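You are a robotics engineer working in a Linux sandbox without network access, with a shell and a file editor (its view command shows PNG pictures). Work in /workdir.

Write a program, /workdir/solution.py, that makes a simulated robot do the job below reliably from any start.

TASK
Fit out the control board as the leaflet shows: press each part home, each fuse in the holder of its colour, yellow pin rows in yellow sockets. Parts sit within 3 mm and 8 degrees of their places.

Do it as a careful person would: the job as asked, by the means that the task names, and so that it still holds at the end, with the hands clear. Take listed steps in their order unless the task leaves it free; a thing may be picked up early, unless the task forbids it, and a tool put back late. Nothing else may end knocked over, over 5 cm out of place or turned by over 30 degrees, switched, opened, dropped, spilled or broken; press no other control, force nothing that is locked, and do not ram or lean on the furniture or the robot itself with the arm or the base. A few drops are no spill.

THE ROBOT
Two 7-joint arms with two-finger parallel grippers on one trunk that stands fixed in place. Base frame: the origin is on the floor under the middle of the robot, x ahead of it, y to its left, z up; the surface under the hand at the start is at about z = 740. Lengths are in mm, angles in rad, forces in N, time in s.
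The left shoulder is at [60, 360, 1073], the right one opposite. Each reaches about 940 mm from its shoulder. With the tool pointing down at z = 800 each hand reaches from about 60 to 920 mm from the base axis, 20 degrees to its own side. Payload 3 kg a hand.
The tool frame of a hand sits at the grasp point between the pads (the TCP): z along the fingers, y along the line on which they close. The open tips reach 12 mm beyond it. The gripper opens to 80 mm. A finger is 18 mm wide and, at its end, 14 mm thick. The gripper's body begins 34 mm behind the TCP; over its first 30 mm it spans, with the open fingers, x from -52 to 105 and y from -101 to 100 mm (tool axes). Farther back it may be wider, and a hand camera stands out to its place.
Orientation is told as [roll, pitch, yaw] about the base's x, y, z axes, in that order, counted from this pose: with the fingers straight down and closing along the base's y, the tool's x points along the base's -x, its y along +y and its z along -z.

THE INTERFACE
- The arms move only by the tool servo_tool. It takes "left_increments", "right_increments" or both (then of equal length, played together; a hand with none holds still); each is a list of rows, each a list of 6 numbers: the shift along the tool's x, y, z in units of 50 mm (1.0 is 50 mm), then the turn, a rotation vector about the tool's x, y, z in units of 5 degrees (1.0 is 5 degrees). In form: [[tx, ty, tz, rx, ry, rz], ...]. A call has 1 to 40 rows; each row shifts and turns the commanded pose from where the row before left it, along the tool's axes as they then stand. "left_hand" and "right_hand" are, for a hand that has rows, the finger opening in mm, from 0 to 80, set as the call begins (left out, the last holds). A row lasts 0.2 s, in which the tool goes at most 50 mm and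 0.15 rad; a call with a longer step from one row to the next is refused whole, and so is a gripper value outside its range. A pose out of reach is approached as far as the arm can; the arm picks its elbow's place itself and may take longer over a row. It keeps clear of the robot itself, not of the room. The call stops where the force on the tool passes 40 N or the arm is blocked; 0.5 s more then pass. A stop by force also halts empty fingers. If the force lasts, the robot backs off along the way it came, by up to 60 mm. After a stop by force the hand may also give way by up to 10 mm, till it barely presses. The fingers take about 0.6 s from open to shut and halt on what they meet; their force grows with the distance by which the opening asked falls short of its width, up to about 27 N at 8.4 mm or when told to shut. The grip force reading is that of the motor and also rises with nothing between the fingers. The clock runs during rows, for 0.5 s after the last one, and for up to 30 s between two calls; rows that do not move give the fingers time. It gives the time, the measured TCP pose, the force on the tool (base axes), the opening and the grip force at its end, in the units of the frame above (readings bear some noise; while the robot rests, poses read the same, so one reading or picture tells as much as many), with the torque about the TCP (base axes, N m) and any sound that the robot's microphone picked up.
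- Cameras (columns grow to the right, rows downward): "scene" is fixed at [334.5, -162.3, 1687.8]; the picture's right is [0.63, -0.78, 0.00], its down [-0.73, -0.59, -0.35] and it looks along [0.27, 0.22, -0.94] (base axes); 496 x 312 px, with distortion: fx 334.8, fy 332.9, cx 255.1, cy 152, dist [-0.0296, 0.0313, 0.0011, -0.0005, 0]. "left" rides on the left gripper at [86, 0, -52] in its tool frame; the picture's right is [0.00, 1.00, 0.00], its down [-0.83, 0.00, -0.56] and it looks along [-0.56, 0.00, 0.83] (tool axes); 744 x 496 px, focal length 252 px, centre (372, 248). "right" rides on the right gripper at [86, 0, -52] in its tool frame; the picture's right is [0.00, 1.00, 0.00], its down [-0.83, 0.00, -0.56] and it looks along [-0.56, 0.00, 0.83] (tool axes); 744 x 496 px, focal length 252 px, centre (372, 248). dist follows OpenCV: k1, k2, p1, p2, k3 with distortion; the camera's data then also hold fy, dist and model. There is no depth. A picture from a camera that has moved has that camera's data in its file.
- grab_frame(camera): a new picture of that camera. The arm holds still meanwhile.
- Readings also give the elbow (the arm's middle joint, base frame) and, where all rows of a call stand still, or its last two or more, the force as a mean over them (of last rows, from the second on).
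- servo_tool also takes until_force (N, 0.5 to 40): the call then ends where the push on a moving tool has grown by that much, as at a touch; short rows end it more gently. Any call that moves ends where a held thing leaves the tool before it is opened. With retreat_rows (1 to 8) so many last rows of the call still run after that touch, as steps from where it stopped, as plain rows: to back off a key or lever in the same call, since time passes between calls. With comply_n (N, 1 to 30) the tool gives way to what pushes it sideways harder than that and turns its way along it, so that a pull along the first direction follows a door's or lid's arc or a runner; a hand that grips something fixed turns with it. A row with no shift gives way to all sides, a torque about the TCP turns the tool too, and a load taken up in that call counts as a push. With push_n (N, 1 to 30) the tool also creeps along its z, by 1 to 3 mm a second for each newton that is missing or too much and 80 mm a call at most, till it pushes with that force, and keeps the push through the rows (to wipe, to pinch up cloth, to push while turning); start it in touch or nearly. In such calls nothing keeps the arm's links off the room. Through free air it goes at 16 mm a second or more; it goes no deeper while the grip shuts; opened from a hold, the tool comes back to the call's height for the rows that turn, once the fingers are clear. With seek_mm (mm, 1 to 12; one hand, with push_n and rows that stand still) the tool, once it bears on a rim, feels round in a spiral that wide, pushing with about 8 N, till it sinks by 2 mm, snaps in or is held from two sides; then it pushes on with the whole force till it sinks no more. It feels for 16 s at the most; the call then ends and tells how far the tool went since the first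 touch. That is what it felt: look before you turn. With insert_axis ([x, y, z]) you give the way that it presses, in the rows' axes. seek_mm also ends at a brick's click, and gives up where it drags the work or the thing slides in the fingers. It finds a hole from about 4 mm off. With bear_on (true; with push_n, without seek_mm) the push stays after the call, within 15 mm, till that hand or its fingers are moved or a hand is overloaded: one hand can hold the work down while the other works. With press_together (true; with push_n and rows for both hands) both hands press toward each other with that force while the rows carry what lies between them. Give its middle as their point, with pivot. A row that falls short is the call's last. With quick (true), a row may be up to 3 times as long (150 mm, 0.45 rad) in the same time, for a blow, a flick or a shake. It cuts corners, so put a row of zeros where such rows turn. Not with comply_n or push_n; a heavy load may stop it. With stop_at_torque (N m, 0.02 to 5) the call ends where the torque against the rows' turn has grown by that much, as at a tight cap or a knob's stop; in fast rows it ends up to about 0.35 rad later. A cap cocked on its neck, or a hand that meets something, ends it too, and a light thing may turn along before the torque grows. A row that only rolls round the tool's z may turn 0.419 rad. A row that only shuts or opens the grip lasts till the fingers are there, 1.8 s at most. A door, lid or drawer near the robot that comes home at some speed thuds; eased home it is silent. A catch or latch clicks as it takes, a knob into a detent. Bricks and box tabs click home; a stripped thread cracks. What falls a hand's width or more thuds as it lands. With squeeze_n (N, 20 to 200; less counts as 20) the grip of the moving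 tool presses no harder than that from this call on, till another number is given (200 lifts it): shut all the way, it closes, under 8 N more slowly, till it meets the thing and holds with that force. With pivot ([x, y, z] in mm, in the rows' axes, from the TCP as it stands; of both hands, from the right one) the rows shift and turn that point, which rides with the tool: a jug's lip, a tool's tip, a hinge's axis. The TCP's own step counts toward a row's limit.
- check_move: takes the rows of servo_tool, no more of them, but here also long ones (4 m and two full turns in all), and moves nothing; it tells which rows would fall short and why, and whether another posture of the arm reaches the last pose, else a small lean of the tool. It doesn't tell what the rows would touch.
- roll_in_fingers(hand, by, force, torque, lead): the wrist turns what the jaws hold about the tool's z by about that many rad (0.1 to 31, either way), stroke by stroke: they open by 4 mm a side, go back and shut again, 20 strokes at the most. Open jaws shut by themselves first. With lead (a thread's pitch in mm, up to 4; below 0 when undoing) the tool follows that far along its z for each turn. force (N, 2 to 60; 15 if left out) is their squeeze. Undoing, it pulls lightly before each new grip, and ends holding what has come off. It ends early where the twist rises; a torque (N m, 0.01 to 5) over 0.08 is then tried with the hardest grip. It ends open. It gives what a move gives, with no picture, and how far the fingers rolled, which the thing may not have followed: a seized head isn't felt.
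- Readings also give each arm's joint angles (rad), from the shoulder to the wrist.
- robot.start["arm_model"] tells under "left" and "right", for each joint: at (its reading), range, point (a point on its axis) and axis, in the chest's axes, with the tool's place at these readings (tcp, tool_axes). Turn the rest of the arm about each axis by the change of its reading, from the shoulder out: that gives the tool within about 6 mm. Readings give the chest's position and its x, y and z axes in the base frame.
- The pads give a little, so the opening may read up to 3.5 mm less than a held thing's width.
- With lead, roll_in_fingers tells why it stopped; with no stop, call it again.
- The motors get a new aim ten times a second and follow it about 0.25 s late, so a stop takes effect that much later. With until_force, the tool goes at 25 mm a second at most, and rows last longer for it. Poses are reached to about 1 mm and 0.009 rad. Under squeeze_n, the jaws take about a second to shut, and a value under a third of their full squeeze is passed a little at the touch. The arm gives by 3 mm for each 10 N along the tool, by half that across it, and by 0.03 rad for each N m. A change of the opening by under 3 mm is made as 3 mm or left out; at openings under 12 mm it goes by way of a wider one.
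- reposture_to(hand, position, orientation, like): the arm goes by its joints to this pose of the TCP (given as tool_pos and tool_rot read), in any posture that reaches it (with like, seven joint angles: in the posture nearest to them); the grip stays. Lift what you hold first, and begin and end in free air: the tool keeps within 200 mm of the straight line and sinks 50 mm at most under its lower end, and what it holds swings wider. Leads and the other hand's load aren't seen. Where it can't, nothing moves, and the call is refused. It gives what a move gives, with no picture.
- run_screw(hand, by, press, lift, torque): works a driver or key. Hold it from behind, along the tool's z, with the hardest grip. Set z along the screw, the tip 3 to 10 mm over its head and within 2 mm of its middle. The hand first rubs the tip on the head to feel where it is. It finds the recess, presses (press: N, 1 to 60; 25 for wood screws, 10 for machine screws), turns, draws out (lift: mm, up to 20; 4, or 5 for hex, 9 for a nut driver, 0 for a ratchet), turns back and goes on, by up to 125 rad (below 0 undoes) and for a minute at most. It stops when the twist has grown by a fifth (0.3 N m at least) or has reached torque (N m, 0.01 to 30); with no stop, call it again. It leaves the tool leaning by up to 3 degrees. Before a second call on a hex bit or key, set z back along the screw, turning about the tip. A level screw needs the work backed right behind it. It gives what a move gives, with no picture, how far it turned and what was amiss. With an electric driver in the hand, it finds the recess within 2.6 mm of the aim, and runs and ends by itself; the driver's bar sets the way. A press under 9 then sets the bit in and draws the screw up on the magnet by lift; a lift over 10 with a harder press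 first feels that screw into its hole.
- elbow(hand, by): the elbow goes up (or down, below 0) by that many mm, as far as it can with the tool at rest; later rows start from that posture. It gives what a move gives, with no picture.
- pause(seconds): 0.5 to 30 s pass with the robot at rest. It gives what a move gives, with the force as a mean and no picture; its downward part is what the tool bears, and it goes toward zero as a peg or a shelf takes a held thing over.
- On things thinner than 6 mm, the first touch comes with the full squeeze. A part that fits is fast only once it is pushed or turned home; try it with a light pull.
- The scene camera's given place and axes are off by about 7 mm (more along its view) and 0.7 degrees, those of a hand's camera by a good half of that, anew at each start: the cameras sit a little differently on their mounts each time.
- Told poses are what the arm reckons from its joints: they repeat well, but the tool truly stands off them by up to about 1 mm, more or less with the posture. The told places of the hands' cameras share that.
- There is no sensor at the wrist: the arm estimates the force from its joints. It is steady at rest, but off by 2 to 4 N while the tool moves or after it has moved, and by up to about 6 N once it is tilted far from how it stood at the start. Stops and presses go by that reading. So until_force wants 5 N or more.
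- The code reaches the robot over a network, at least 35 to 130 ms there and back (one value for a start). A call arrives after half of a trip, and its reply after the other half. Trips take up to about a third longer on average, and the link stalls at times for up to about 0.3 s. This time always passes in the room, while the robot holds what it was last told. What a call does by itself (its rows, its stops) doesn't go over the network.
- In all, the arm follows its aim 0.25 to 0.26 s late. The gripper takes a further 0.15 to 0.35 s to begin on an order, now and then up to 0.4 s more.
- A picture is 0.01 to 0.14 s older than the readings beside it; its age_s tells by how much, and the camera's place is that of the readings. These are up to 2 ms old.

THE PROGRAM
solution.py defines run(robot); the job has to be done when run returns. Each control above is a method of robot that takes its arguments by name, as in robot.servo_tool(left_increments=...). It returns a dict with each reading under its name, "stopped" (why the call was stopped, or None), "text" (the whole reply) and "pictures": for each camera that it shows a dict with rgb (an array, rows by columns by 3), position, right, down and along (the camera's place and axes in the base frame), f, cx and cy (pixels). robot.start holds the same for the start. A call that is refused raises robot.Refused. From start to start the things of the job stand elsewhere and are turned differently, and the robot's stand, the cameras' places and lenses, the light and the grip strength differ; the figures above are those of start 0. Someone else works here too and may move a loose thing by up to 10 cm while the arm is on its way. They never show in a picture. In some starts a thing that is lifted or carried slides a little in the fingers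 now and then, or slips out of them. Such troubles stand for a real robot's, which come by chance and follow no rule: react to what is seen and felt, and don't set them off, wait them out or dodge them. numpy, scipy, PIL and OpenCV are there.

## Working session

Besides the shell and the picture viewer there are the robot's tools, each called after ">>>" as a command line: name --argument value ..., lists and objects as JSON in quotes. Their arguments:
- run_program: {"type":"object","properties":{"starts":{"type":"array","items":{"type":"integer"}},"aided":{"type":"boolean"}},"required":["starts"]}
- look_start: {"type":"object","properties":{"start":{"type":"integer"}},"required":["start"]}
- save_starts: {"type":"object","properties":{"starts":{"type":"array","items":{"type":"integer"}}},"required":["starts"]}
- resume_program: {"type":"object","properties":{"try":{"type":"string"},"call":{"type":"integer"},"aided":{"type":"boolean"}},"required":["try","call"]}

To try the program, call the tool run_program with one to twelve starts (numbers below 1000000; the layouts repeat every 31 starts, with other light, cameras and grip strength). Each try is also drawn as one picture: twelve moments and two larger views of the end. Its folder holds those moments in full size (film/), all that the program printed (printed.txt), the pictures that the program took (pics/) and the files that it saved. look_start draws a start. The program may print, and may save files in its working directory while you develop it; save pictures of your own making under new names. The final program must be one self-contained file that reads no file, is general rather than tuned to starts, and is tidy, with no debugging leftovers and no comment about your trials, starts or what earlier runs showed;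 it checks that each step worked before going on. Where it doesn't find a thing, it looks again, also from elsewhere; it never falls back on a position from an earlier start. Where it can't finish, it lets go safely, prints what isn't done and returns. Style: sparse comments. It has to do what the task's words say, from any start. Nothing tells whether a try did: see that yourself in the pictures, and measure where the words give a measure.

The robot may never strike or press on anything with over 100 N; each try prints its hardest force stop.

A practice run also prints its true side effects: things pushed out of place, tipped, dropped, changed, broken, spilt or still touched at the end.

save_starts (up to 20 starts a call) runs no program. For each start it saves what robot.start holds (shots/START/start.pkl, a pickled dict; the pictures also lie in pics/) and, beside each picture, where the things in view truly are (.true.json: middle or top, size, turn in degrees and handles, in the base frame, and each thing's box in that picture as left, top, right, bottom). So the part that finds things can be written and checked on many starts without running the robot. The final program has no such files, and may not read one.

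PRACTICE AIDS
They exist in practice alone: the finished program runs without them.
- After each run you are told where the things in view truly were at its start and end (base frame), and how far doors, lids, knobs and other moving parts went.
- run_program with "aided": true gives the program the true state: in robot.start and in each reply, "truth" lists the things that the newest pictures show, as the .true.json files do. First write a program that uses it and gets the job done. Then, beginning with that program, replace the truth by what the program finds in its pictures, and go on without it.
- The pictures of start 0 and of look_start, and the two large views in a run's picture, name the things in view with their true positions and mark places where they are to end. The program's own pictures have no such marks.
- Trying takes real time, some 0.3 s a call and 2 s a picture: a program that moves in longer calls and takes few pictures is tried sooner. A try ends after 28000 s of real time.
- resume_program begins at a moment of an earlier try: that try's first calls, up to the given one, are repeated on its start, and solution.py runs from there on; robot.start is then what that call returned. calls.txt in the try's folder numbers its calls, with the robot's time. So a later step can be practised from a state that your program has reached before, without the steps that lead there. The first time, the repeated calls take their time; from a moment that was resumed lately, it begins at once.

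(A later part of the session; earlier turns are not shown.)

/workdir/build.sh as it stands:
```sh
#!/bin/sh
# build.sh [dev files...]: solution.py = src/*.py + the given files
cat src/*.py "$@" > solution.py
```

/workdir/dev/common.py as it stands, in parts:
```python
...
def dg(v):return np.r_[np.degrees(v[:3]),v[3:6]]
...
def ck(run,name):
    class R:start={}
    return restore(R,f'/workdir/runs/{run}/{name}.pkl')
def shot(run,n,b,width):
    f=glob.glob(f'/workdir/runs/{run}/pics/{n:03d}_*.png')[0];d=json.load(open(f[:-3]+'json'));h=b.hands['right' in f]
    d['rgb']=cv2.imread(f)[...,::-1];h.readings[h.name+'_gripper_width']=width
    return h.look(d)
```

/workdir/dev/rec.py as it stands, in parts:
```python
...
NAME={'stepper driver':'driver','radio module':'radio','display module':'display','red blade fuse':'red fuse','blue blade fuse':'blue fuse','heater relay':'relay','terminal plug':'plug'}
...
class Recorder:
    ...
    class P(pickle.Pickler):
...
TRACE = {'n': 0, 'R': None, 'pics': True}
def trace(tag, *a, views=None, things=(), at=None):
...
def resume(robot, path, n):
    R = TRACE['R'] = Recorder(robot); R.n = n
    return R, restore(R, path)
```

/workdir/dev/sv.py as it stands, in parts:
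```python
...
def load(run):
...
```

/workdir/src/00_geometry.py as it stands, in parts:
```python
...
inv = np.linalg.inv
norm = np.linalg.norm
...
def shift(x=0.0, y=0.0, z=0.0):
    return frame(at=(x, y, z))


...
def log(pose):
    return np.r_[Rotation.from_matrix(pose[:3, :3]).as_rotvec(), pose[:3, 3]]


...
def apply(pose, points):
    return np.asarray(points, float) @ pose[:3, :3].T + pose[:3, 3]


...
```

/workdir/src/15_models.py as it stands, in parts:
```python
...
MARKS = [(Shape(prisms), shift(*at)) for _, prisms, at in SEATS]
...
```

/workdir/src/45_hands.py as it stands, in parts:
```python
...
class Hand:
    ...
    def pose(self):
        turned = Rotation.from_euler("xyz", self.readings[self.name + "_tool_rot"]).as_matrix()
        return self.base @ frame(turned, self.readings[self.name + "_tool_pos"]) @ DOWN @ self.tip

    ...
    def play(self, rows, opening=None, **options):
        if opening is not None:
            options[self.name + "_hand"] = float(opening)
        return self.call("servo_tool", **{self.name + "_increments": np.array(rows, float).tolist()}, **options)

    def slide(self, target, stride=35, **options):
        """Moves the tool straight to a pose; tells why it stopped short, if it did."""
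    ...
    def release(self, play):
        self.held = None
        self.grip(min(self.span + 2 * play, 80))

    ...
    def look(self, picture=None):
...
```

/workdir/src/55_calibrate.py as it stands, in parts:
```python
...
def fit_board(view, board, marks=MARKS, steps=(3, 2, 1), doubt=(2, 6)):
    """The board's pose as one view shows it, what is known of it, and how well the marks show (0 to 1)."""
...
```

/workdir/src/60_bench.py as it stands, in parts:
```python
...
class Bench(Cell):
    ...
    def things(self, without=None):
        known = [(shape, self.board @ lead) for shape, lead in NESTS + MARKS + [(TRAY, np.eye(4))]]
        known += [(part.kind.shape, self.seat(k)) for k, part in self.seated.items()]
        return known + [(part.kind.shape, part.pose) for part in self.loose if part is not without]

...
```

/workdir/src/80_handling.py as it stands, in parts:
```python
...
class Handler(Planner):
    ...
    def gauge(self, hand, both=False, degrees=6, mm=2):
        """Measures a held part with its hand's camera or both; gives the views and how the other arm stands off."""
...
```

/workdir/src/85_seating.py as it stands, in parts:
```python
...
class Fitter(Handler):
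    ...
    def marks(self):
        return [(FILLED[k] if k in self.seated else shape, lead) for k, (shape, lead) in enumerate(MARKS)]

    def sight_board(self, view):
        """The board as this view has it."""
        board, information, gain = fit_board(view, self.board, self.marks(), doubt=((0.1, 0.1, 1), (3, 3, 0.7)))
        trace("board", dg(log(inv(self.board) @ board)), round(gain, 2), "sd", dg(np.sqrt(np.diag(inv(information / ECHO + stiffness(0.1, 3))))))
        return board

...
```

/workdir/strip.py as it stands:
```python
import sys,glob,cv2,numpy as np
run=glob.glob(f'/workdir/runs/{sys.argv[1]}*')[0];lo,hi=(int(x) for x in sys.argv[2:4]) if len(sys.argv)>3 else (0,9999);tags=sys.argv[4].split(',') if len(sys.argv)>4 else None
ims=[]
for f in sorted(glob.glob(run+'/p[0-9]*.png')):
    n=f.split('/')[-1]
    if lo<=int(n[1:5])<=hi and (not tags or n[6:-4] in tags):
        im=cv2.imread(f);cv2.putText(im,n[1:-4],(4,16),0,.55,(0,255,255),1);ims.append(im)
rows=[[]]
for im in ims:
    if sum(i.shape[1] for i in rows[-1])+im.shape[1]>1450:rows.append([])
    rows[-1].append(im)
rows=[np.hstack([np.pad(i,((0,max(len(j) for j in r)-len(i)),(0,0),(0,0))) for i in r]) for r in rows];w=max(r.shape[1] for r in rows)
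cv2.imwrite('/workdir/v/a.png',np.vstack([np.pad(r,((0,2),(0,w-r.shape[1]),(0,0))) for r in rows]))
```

View /workdir/v/a.png

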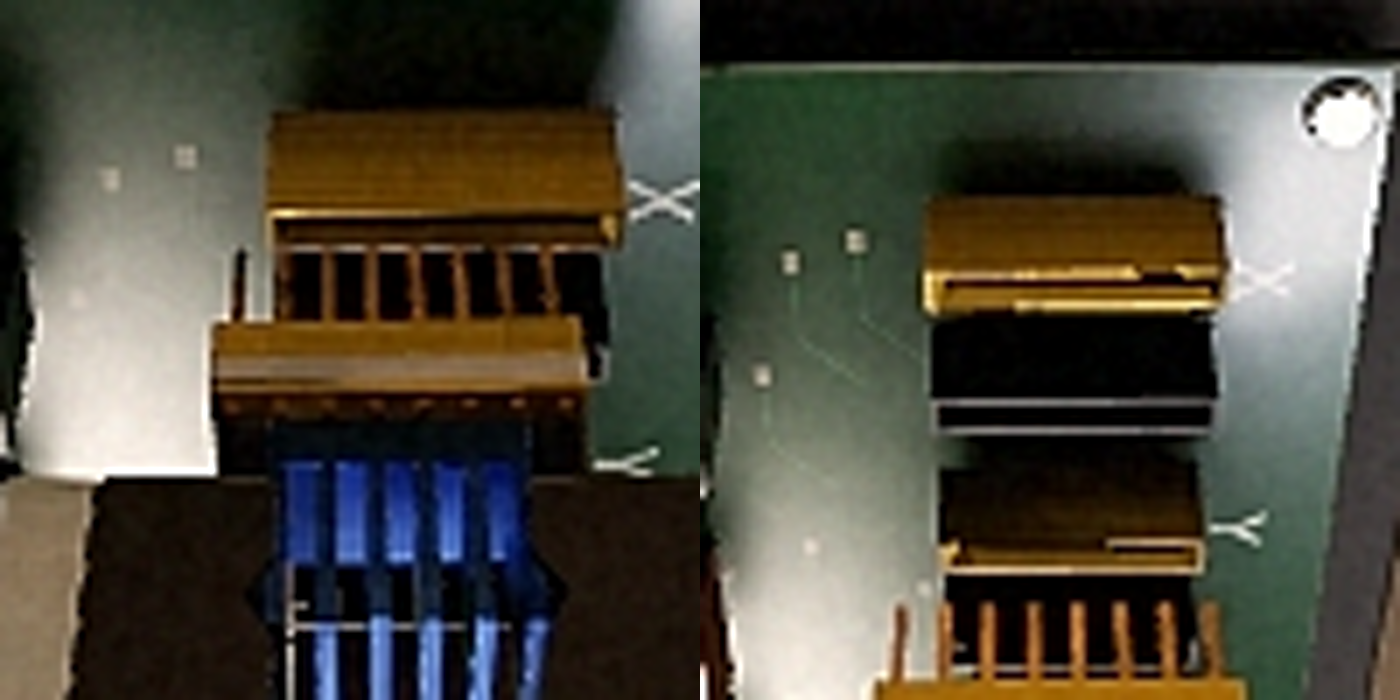

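```bash
cd /workdir; export OMP_NUM_THREADS=1; cat > dev/o2.py <<'E'
exec(open('/workdir/dev/common.py').read())
TRACE['pics']=False
b=ck('017_start17','ck160');h=b.hands[0];P=h.held
for run,n in(('017_start17',192),('018_start17',193),('018_start17',230)):
    v=shot(run,n,b,13.2);print('part in S',dg(log(inv(b.S)@v.tool@P.pose)));v.things.append((P.kind.shape,v.tool@P.pose));B=b.sight_board(v);print(dg(log(inv(b.S)@B@MARKS[0][1])))
print(b.board[:3,3],b.S[:3,3],h.base[:3,3],h.tip[:3,3])
E
python3 dev/o2.py; cat runs/018_start17/pics/230_left.json | head -c 600; ls runs/018_start17/pics
```

```text
part in S [ 0.38 -2.18  0.3  -0.52 -2.03 34.06]
0 board [-0.2   0.14  0.09 -0.1   0.36  0.72] 0.14 sd [0.05 0.04 0.04 0.09 0.04 0.06]
[ 0. -0. -0.  0.  0.  0.]
part in S [ 0.39 -2.18  0.31 -0.32 -1.92 34.16]
0 board [-0.19  0.12  0.11  0.05  0.47  0.81] 0.17 sd [0.05 0.04 0.04 0.09 0.04 0.06]
[ 0.01 -0.02  0.02  0.13  0.09  0.08]
part in S [ 0.07  0.11  0.33 -1.03 -2.9   8.73]
0 board [-0.26  0.04  0.05  0.06  0.19  0.53] 0.14 sd [0.04 0.03 0.04 0.09 0.05 0.04]
[-0.06 -0.1  -0.04  0.16 -0.13 -0.32]
[704.86 -40.25 766.72] [736.85  20.04 775.13] [ 0.26 -1.03  0.07] [ 0.5   1.27 -0.36]
{"position": [734.8, 106.6, 852.4], "right": [0.9999, -0.0061, -0.013], "down": [0.0026, -0.8144, 0.5803], "along": [-0.0141, -0.5803, -0.8143], "f": 252.5, "cx": 372.0, "cy": 248.0, "age_s": 0.046}193_left.json
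193_left.png
230_left.json
230_left.png
```

```bash
cd /workdir; cat > dev/x7.py <<'E'
def run(robot):
    R,b=resume(robot,'/workdir/runs/017_start17/ck160.pkl',160);h=b.hands[0];S=b.S;P=h.held;TRACE['pics']=False
    P.pose=pickle.load(open('/workdir/runs/017_start17/ck160.pkl','rb')) if 0 else P.pose
    at=lambda x,y,z:S@shift(x,y,z)@inv(P.pose)
    where=lambda:dg(log(inv(S)@h.pose@P.pose))
    def go(x,y,z,**k):h.aim=h.pose;return h.slide(at(x,y,z),**k)
    for x,y in((0,0),(.5,0),(1,0),(-.5,0),(-1,0)):
        o=[]
        for z in(22,14,8):go(x,y,z);o.append(where()[3:])
        s=go(x,y,2.2,until_force=6);print(x,y,*o,where(),h.force,bool(s),[l for l in R.last['text'].split('\n') if 'sound' in l or 'click' in l])
        go(x,y,32)
    b.gauge(h)
    for z in(22,14,8):go(0,0,z)
    s=go(0,0,2.2,until_force=6);print(where(),s)
    h.play([np.zeros(6)]*3,push_n=25,seek_mm=1.5,insert_axis=(h.pose[:3,:3].T@(0,0,-1)).tolist());print(where(),h.force,R.last['text'][:700])
    TRACE['pics']=True;(v,),_=b.gauge(h);print(where())
E
./build.sh dev/rec.py dev/x7.py
```

```text
(no output)
```

>>> resume_program --try "017_start17" --call 160 --aided true

```text
start 17: the program ran to its end; ended at 317 s after 32 calls; force stops 0; side effects: cb driver3 is still touched; picture: runs/019_start17/film.png
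truly, at the start (base frame, mm): stepper driver middle [849.0, 189.0, 747.0], turned 43.0 degrees; stepper driver middle [809.0, 160.0, 761.0], turned -163.0 degrees; stepper driver middle [728.0, 242.0, 751.0], turned 93.0 degrees; stepper driver middle [722.0, -175.0, 761.0], turned -168.0 degrees; radio module middle [859.0, -200.0, 747.0], turned -153.0 degrees; display module middle [805.0, -89.0, 761.0], turned 88.0 degrees; red blade fuse middle [790.0, -26.0, 756.0], turned -93.0 degrees; blue blade fuse middle [791.0, -266.0, 756.0], turned 65.0 degrees; heater relay middle [617.0, -264.0, 762.0], turned -72.0 degrees; terminal plug middle [727.0, -349.0, 746.0], turned 108.0 degrees; terminal plug middle [640.0, 105.0, 760.0], turned -10.0 degrees; terminal plug middle [556.0, -357.0, 748.0], turned -15.0 degrees; teal t-shirt middle [692.0, -533.0, 784.0], its own corners (two of the hem, then the upper outer ends) [[701.0, -627.0, 743.0], [673.0, -523.0, 742.0], [821.0, -614.0, 752.0], [633.0, -602.0, 741.0]], the middle of its top edge [725.0, -423.0, 745.0], 12% lying open; control board middle [705.0, -40.0, 765.0], turned -90.0 degrees; control kit board middle [705.0, -40.0, 753.0], turned -90.0 degrees
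truly, at the end (base frame, mm): stepper driver middle [849.0, 189.0, 747.0], turned 43.0 degrees; stepper driver middle [737.0, 24.0, 777.0], turned -89.0 degrees; stepper driver middle [722.0, -175.0, 761.0], turned -168.0 degrees; radio module middle [859.0, -200.0, 747.0], turned -153.0 degrees; display module middle [805.0, -89.0, 761.0], turned 88.0 degrees; red blade fuse middle [790.0, -26.0, 756.0], turned -93.0 degrees; blue blade fuse middle [791.0, -266.0, 756.0], turned 65.0 degrees; heater relay middle [617.0, -264.0, 762.0], turned -72.0 degrees; terminal plug middle [727.0, -349.0, 746.0], turned 108.0 degrees; terminal plug middle [640.0, 105.0, 760.0], turned -10.0 degrees; terminal plug middle [556.0, -357.0, 748.0], turned -15.0 degrees; control board middle [705.0, -40.0, 765.0], turned -90.0 degrees; control kit board middle [705.0, -40.0, 753.0], turned -90.0 degrees; controller leaflet middle [964.0, 75.0, 873.0], turned -88.0 degrees; teal t-shirt middle [692.0, -533.0, 784.0], its own corners (two of the hem, then the upper outer ends) [[701.0, -627.0, 743.0], [673.0, -523.0, 742.0], [821.0, -614.0, 752.0], [633.0, -602.0, 741.0]], the middle of its top edge [725.0, -423.0, 745.0], 12% lying open
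0 0 [ 0.34  0.37 22.71] [-0.94 -0.39 13.7 ] [ 0.66 -0.17  8.  ] [ 0.08 -0.06  0.33  0.67 -0.1   6.31] [ 0.3 -0.8 -0.1] True []
0.5 0 [ 1.4  -0.24 22.44] [-0.44  0.47 13.8 ] [0.87 0.08 8.31] [-0.04 -0.05  0.32  0.57  0.56  6.01] [ 1.1 -0.3  0. ] True []
1 0 [ 1.08  0.43 21.7 ] [ 0.73 -0.32 14.23] [ 0.9 -0.   8.5] [-0.04 -0.17  0.15  1.01 -0.03  6.2 ] [ 0.7 -1.4  1.4] True []
-0.5 0 [-0.34 -0.74 23.3 ] [-1.01  0.5  13.4 ] [ 0.11 -0.07  8.3 ] [ 0.08  0.06  0.04 -0.16 -0.08  6.21] [ 1.  -1.   1.5] True []
-1 0 [-1.1   0.11 22.3 ] [-0.7  -0.11 14.11] [-1.56  0.42  7.91] [ 0.25 -0.34 -0.47 -1.42  0.11  6.49] [ 0.9 -2.   0.8] True []
186 gauge left [ 0.32  1.49  0.32 -3.1   0.07  2.6 ] [0.15] [-0.  0. -0.  0.  0.  0.] sd [0.22 0.77 0.34 0.36 0.05 0.21]
[-0.05  0.    0.15 -0.02  0.61  2.27] None
[ 0.06 -0.06  1.08 -0.5   1.98 -3.53] [-2.1 -0.5  8.2] t: 317.2
left_tool_pos: [737.4, 21.5, 792.1]
left_tool_rot: [-0.007, -0.052, -1.557]
left_contact_force: [-2.1, -0.5, 8.2]
left_mean force: [0.12, -1.06, 8.67]
left_torque: [0.19, 0.12, 0.24]
left_gripper_width: 13.2
left_grasp_force: 38.6
left_joint angles: [0.326, 1.03, 0.185, 1.211, -0.14, 0.897, -1.049]
left_elbow: [351.1, 245.0, 1165.9]
right_tool_pos: [418.8, -341.1, 969.4]
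right_tool_rot: [0.003, 0.0, 1.049]
right_contact_force: [2.6, -2.6, 0.0]
right_mean force: [1.01, -1.35, -0.56]
right_torque: [0.25, 0.15, 0.09]
right_gripper_width: 79.7
right_grasp_force: 0.0
right_joint angles: [-0.593, -0.529, 0.693, 2.775, 0.449, 0.843, -1.33]
right_elbow: [3.0, -258.1, 1377.9]
left joints all
192 gauge left [ 0.33 -0.4  -0.45  4.09 -0.08 -1.47] [0.31] [ 0.  0. -0.  0.  0.  0.] sd [0.16 0.46 0.29 0.21 0.04 0.14]
[-0.3  -0.46  1.51 -4.51  1.75 -2.28]
```

```bash
cd /workdir; cat > dev/x7.py <<'E'
def run(robot):
    R,b=resume(robot,'/workdir/runs/017_start17/ck160.pkl',160);h=b.hands[0];S=b.S;P=h.held
    at=lambda x,y,z:S@shift(x,y,z)@inv(P.pose)
    where=lambda:dg(log(inv(S)@h.pose@P.pose))
    def go(x,y,z,**k):return h.slide(at(x,y,z),**k)
    txt=lambda:[l for l in R.last['text'].split('\n') if not l.startswith(('left','right','t:','chest'))]
    ax=(h.pose[:3,:3].T@(0,0,-1)).tolist()
    go(0,0,14);go(0,0,8);print(where());go(0,0,2,until_force=6);print(where(),txt())
    h.play([np.zeros(6)]*5,push_n=25);print('push',where(),h.force,txt())
    h.aim=h.pose;v=h.look();trace('a',views=[v],things=[(P.kind.shape,v.tool@P.pose)])
    h.play([np.zeros(6)]*3,push_n=25,seek_mm=1.5,insert_axis=ax);print('seek',where(),h.force,txt())
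    h.aim=h.pose;v=h.look();trace('b',views=[v],things=[(P.kind.shape,v.tool@P.pose)])
    h.release(4);h.slide(h.pose@shift(z=-35));v=h.look();B=b.sight_board(v);trace('c',views=[v],things=[(P.kind.shape,B@MARKS[0][1])])
    print([(t['centre'],t['yaw'],t['tilt']) for t in R.truth if NAME.get(t['name'])=='driver' and norm(t['centre']-S[:3,3])<25],apply(S,P.kind.shape.centre))
E
./build.sh dev/rec.py dev/x7.py
```

```text
(no output)
```

>>> resume_program --try "017_start17" --call 160 --aided true

```text
start 17: the program ran to its end; ended at 299 s after 10 calls; force stops 0; side effects: none; picture: runs/020_start17/film.png
truly, at the start (base frame, mm): stepper driver middle [849.0, 189.0, 747.0], turned 43.0 degrees; stepper driver middle [809.0, 160.0, 761.0], turned -163.0 degrees; stepper driver middle [728.0, 242.0, 751.0], turned 93.0 degrees; stepper driver middle [722.0, -175.0, 761.0], turned -168.0 degrees; radio module middle [859.0, -200.0, 747.0], turned -153.0 degrees; display module middle [805.0, -89.0, 761.0], turned 88.0 degrees; red blade fuse middle [790.0, -26.0, 756.0], turned -93.0 degrees; blue blade fuse middle [791.0, -266.0, 756.0], turned 65.0 degrees; heater relay middle [617.0, -264.0, 762.0], turned -72.0 degrees; terminal plug middle [727.0, -349.0, 746.0], turned 108.0 degrees; terminal plug middle [640.0, 105.0, 760.0], turned -10.0 degrees; terminal plug middle [556.0, -357.0, 748.0], turned -15.0 degrees; teal t-shirt middle [692.0, -533.0, 784.0], its own corners (two of the hem, then the upper outer ends) [[701.0, -627.0, 743.0], [673.0, -523.0, 742.0], [821.0, -614.0, 752.0], [633.0, -602.0, 741.0]], the middle of its top edge [725.0, -423.0, 745.0], 12% lying open; control board middle [705.0, -40.0,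 765.0], turned -90.0 degrees; control kit board middle [705.0, -40.0, 753.0], turned -90.0 degrees
truly, at the end (base frame, mm): stepper driver middle [809.0, 159.0, 761.0], turned -163.0 degrees; stepper driver middle [738.0, 20.0, 779.0], turned -90.0 degrees; stepper driver middle [722.0, -175.0, 761.0], turned -168.0 degrees; radio module middle [859.0, -200.0, 747.0], turned -153.0 degrees; display module middle [805.0, -89.0, 761.0], turned 88.0 degrees; red blade fuse middle [791.0, -27.0, 756.0], turned -93.0 degrees; blue blade fuse middle [791.0, -267.0, 756.0], turned 65.0 degrees; heater relay middle [617.0, -264.0, 762.0], turned -72.0 degrees; terminal plug middle [727.0, -349.0, 746.0], turned 108.0 degrees; terminal plug middle [641.0, 105.0, 760.0], turned -10.0 degrees; terminal plug middle [556.0, -357.0, 748.0], turned -15.0 degrees; control board middle [706.0, -40.0, 765.0], turned -90.0 degrees; control kit board middle [705.0, -40.0, 753.0], turned -90.0 degrees; controller leaflet middle [964.0, 75.0, 873.0], turned -88.0 degrees; teal t-shirt middle [692.0, -533.0, 784.0], its own corners (two of the hem, then the upper outer ends) [[701.0, -627.0, 743.0], [673.0, -523.0, 742.0], [821.0, -614.0, 752.0], [633.0, -602.0, 741.0]], the middle of its top edge [725.0, -423.0, 745.0], 12% lying open
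[ 0.08 -0.05 -0.3   0.27 -0.37  7.91]
[ 0.08 -0.05 -0.3   0.28  0.03  6.41] ["stopped in row 1 (left hand): the force on the tool changed by as much as was asked; the commanded pose now lies on the row's line, as far along as the tool got"]
push [ 0.54  0.05 -0.06  0.87  1.98  0.23] [-5.9  2.5 23.3] ['heard: snap']
165 a
seek [ 0.25 -0.06  0.45  0.8   2.66  0.22] [ 1.5 -0.1  6.7] ['the left tool went since the first touch: [0.7, -0.1, -0.3]']
167 b
170 board [-0.18  0.14 -0.12 -0.21  0.98  0.63] 0.18 sd [0.05 0.04 0.04 0.09 0.04 0.06]
170 c
[([738.0, 20.0, 779.0], -90.0, 0)] [736.87  20.03 780.25]
```

```bash
cd /workdir; python3 strip.py 020
```

```text
(no output)
```

View /workdir/v/a.png

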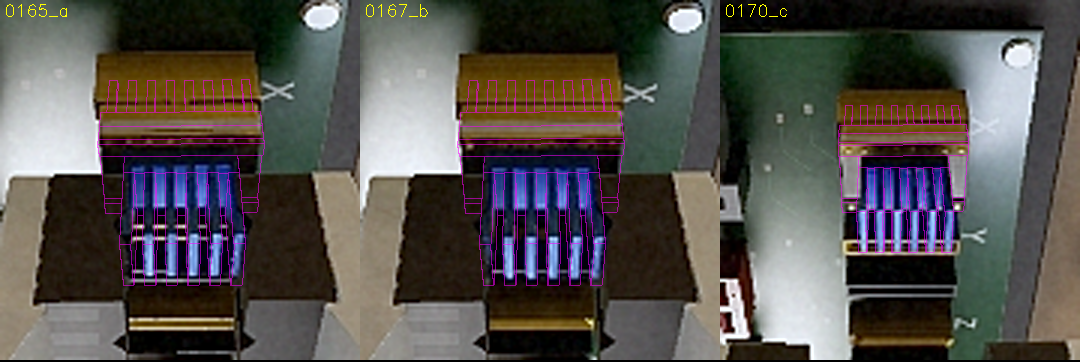

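```bash
cd /workdir
cat > dev/x7.py <<'E'
def run(robot):
    R,b=resume(robot,'/workdir/runs/017_start17/ck160.pkl',160);h=b.hands[0];S=b.S;P=h.held;TRACE['pics']=False
    at=lambda x,y,z:S@shift(x,y,z)@inv(P.pose)
    where=lambda:dg(log(inv(S)@h.pose@P.pose))
    def go(x,y,z,**k):return h.slide(at(x,y,z),**k)
    txt=lambda:[l[:30] for l in R.last['text'].split('\n') if not l.startswith(('left','right','t:','chest'))]
    for x,y in((1.4,0),(-1.4,0),(0,1.6),(0,-1.6),(.9,0),(-.9,0),(0,1),(0,-1),(.5,0),(-.5,0),(0,.5),(0,-.5)):
        go(x,y,14);go(x,y,8);go(x,y,2,until_force=6);a=where();h.aim=at(x,y,a[5])
        s=go(x,y,-3,until_force=16);c=where();print(x,y,a[3:],c[3:],h.force,txt());h.aim=at(x,y,c[5])
        go(x,y,9);f=h.force;t=txt();go(0,0,35);v=h.look();v.things.append((P.kind.shape,v.tool@P.pose))
        B=fit_board(v,b.board,b.marks(),doubt=((0.1, 0.1, 1), (3, 3, 0.7)))[0];S2=B@MARKS[0][1];print('     ',f,t,h.width,dg(log(inv(S)@S2))[2:]);S=S2;b.board=B
    print(list(R.last))
E
./build.sh dev/rec.py dev/x7.py
```

```text
(no output)
```

>>> resume_program --try "017_start17" --call 160 --aided true

```text
start 17: the program ran to its end; ended at 345 s after 84 calls; force stops 0; side effects: cb driver3 is still touched; picture: runs/021_start17/film.png
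truly, at the start (base frame, mm): stepper driver middle [849.0, 189.0, 747.0], turned 43.0 degrees; stepper driver middle [809.0, 160.0, 761.0], turned -163.0 degrees; stepper driver middle [728.0, 242.0, 751.0], turned 93.0 degrees; stepper driver middle [722.0, -175.0, 761.0], turned -168.0 degrees; radio module middle [859.0, -200.0, 747.0], turned -153.0 degrees; display module middle [805.0, -89.0, 761.0], turned 88.0 degrees; red blade fuse middle [790.0, -26.0, 756.0], turned -93.0 degrees; blue blade fuse middle [791.0, -266.0, 756.0], turned 65.0 degrees; heater relay middle [617.0, -264.0, 762.0], turned -72.0 degrees; terminal plug middle [727.0, -349.0, 746.0], turned 108.0 degrees; terminal plug middle [640.0, 105.0, 760.0], turned -10.0 degrees; terminal plug middle [556.0, -357.0, 748.0], turned -15.0 degrees; teal t-shirt middle [692.0, -533.0, 784.0], its own corners (two of the hem, then the upper outer ends) [[701.0, -627.0, 743.0], [673.0, -523.0, 742.0], [821.0, -614.0, 752.0], [633.0, -602.0, 741.0]], the middle of its top edge [725.0, -423.0, 745.0], 12% lying open; control board middle [705.0, -40.0, 765.0], turned -90.0 degrees; control kit board middle [705.0, -40.0, 753.0], turned -90.0 degrees
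truly, at the end (base frame, mm): stepper driver middle [800.0, 164.0, 761.0], turned -162.0 degrees; stepper driver middle [731.0, 26.0, 817.0], turned -90.0 degrees; stepper driver middle [720.0, -172.0, 761.0], turned -166.0 degrees; radio module middle [859.0, -200.0, 747.0], turned -153.0 degrees; display module middle [801.0, -85.0, 761.0], turned 90.0 degrees; red blade fuse middle [786.0, -23.0, 756.0], turned -92.0 degrees; blue blade fuse middle [791.0, -263.0, 756.0], turned 66.0 degrees; heater relay middle [617.0, -263.0, 762.0], turned -71.0 degrees; terminal plug middle [727.0, -349.0, 746.0], turned 108.0 degrees; terminal plug middle [633.0, 106.0, 760.0], turned -8.0 degrees; terminal plug middle [556.0, -357.0, 748.0], turned -15.0 degrees; control board middle [701.0, -36.0, 770.0], turned -90.0 degrees; control kit board middle [700.0, -38.0, 753.0], turned -89.0 degrees; controller leaflet middle [964.0, 75.0, 873.0], turned -88.0 degrees; teal t-shirt middle [692.0, -533.0, 784.0], its own corners (two of the hem, then the upper outer ends) [[701.0, -627.0, 743.0], [673.0, -523.0, 742.0], [821.0, -614.0, 752.0], [633.0, -602.0, 741.0]], the middle of its top edge [725.0, -423.0, 745.0], 12% lying open
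1.4 0 [ 1.68 -0.08  6.41] [1.39 1.68 4.72] [-1.7  1.4 13.3] []
      [ 4.6 -1.7  4. ] [] 13.2 [ 0.28 -0.45 -1.04 -0.24]
-1.4 0 [-1.68 -0.43  2.14] [-1.03  0.56  0.94] [-2.6 -0.4  8.2] []
      [-0.3  0.1 -0.6] [] 13.2 [ 0.   -0.13  0.    0.26]
0 1.6 [-0.24  2.47  6.59] [-0.13  2.49  6.5 ] [ 1.1 -0.1  2.7] ['stopped in row 1 (left hand): ']
      [ 1.3 -0.3  1.4] [] 13.2 [-0.    0.05 -0.1  -0.23]
0 -1.6 [ 0.07 -1.78  6.8 ] [ 0.17 -1.48  6.4 ] [-0.7 -0.9  0.6] ['stopped in row 1 (left hand): ']
      [-0.6 -0.8 -0.6] [] 13.2 [-0.05  0.16  0.28  0.05]
0.9 0 [0.64 0.54 5.66] [0.74 1.52 4.57] [-1.1  0.8 14.8] []
      [ 4.6 -2.   6.2] [] 13.2 [ 0.17 -0.32 -0.73 -0.12]
-0.9 0 [-1.44  0.22  2.77] [-1.24  0.8   0.38] [-2.5  0.3  7.7] []
      [ 0.6 -0.5 -0.8] [] 13.2 [-0.04  0.    0.06  0.14]
0 1 [-0.33  1.45  5.14] [-0.32  1.72  3.75] [-1.2  1.7 12.8] []
      [ 2.2 -0.2  4.8] [] 13.2 [ 0.04 -0.07 -0.32  0.27]
0 -1 [-0.59 -0.73  6.16] [-0.54 -0.65  6.07] [-4.2  1.5 16. ] []
      [-2.6  0.7 12.6] [] 13.2 [ 0.05 -0.32  0.22 -0.31]
0.5 0 [-0.05 -0.07  6.18] [-0.05  0.11  5.98] [ 1.2 -0.7  0. ] ['stopped in row 1 (left hand): ']
      [ 0.9 -1.  -0.6] [] 13.2 [ 0.02  0.15 -0.05 -0.03]
-0.5 0 [-0.16  0.61  5.7 ] [-0.03  1.9   2.81] [ 0.  -0.9 16.7] []
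      [ 7.  -3.7  5.7] [] 13.2 [-0.07 -1.37 -3.89  1.54]
0 0.5 [-0.64 -0.13 12.16] [-0.63  0.18 11.26] [ 0.5 -0.5  0.6] ['stopped in row 1 (left hand): ']
      [-0.2  0.   5. ] [] 13.2 [ 0.05 -2.19  0.82  1.74]
0 -0.5 [-0.62 -1.04  3.8 ] [-0.47 -0.6   3.72] [-4.5  1.8 13.4] []
      [-0.8  0.2  5. ] [] 13.2 [ 0.08  0.02  0.18 -0.03]
['stopped', 'text', 'taken', 'truth', 'pictures']
```

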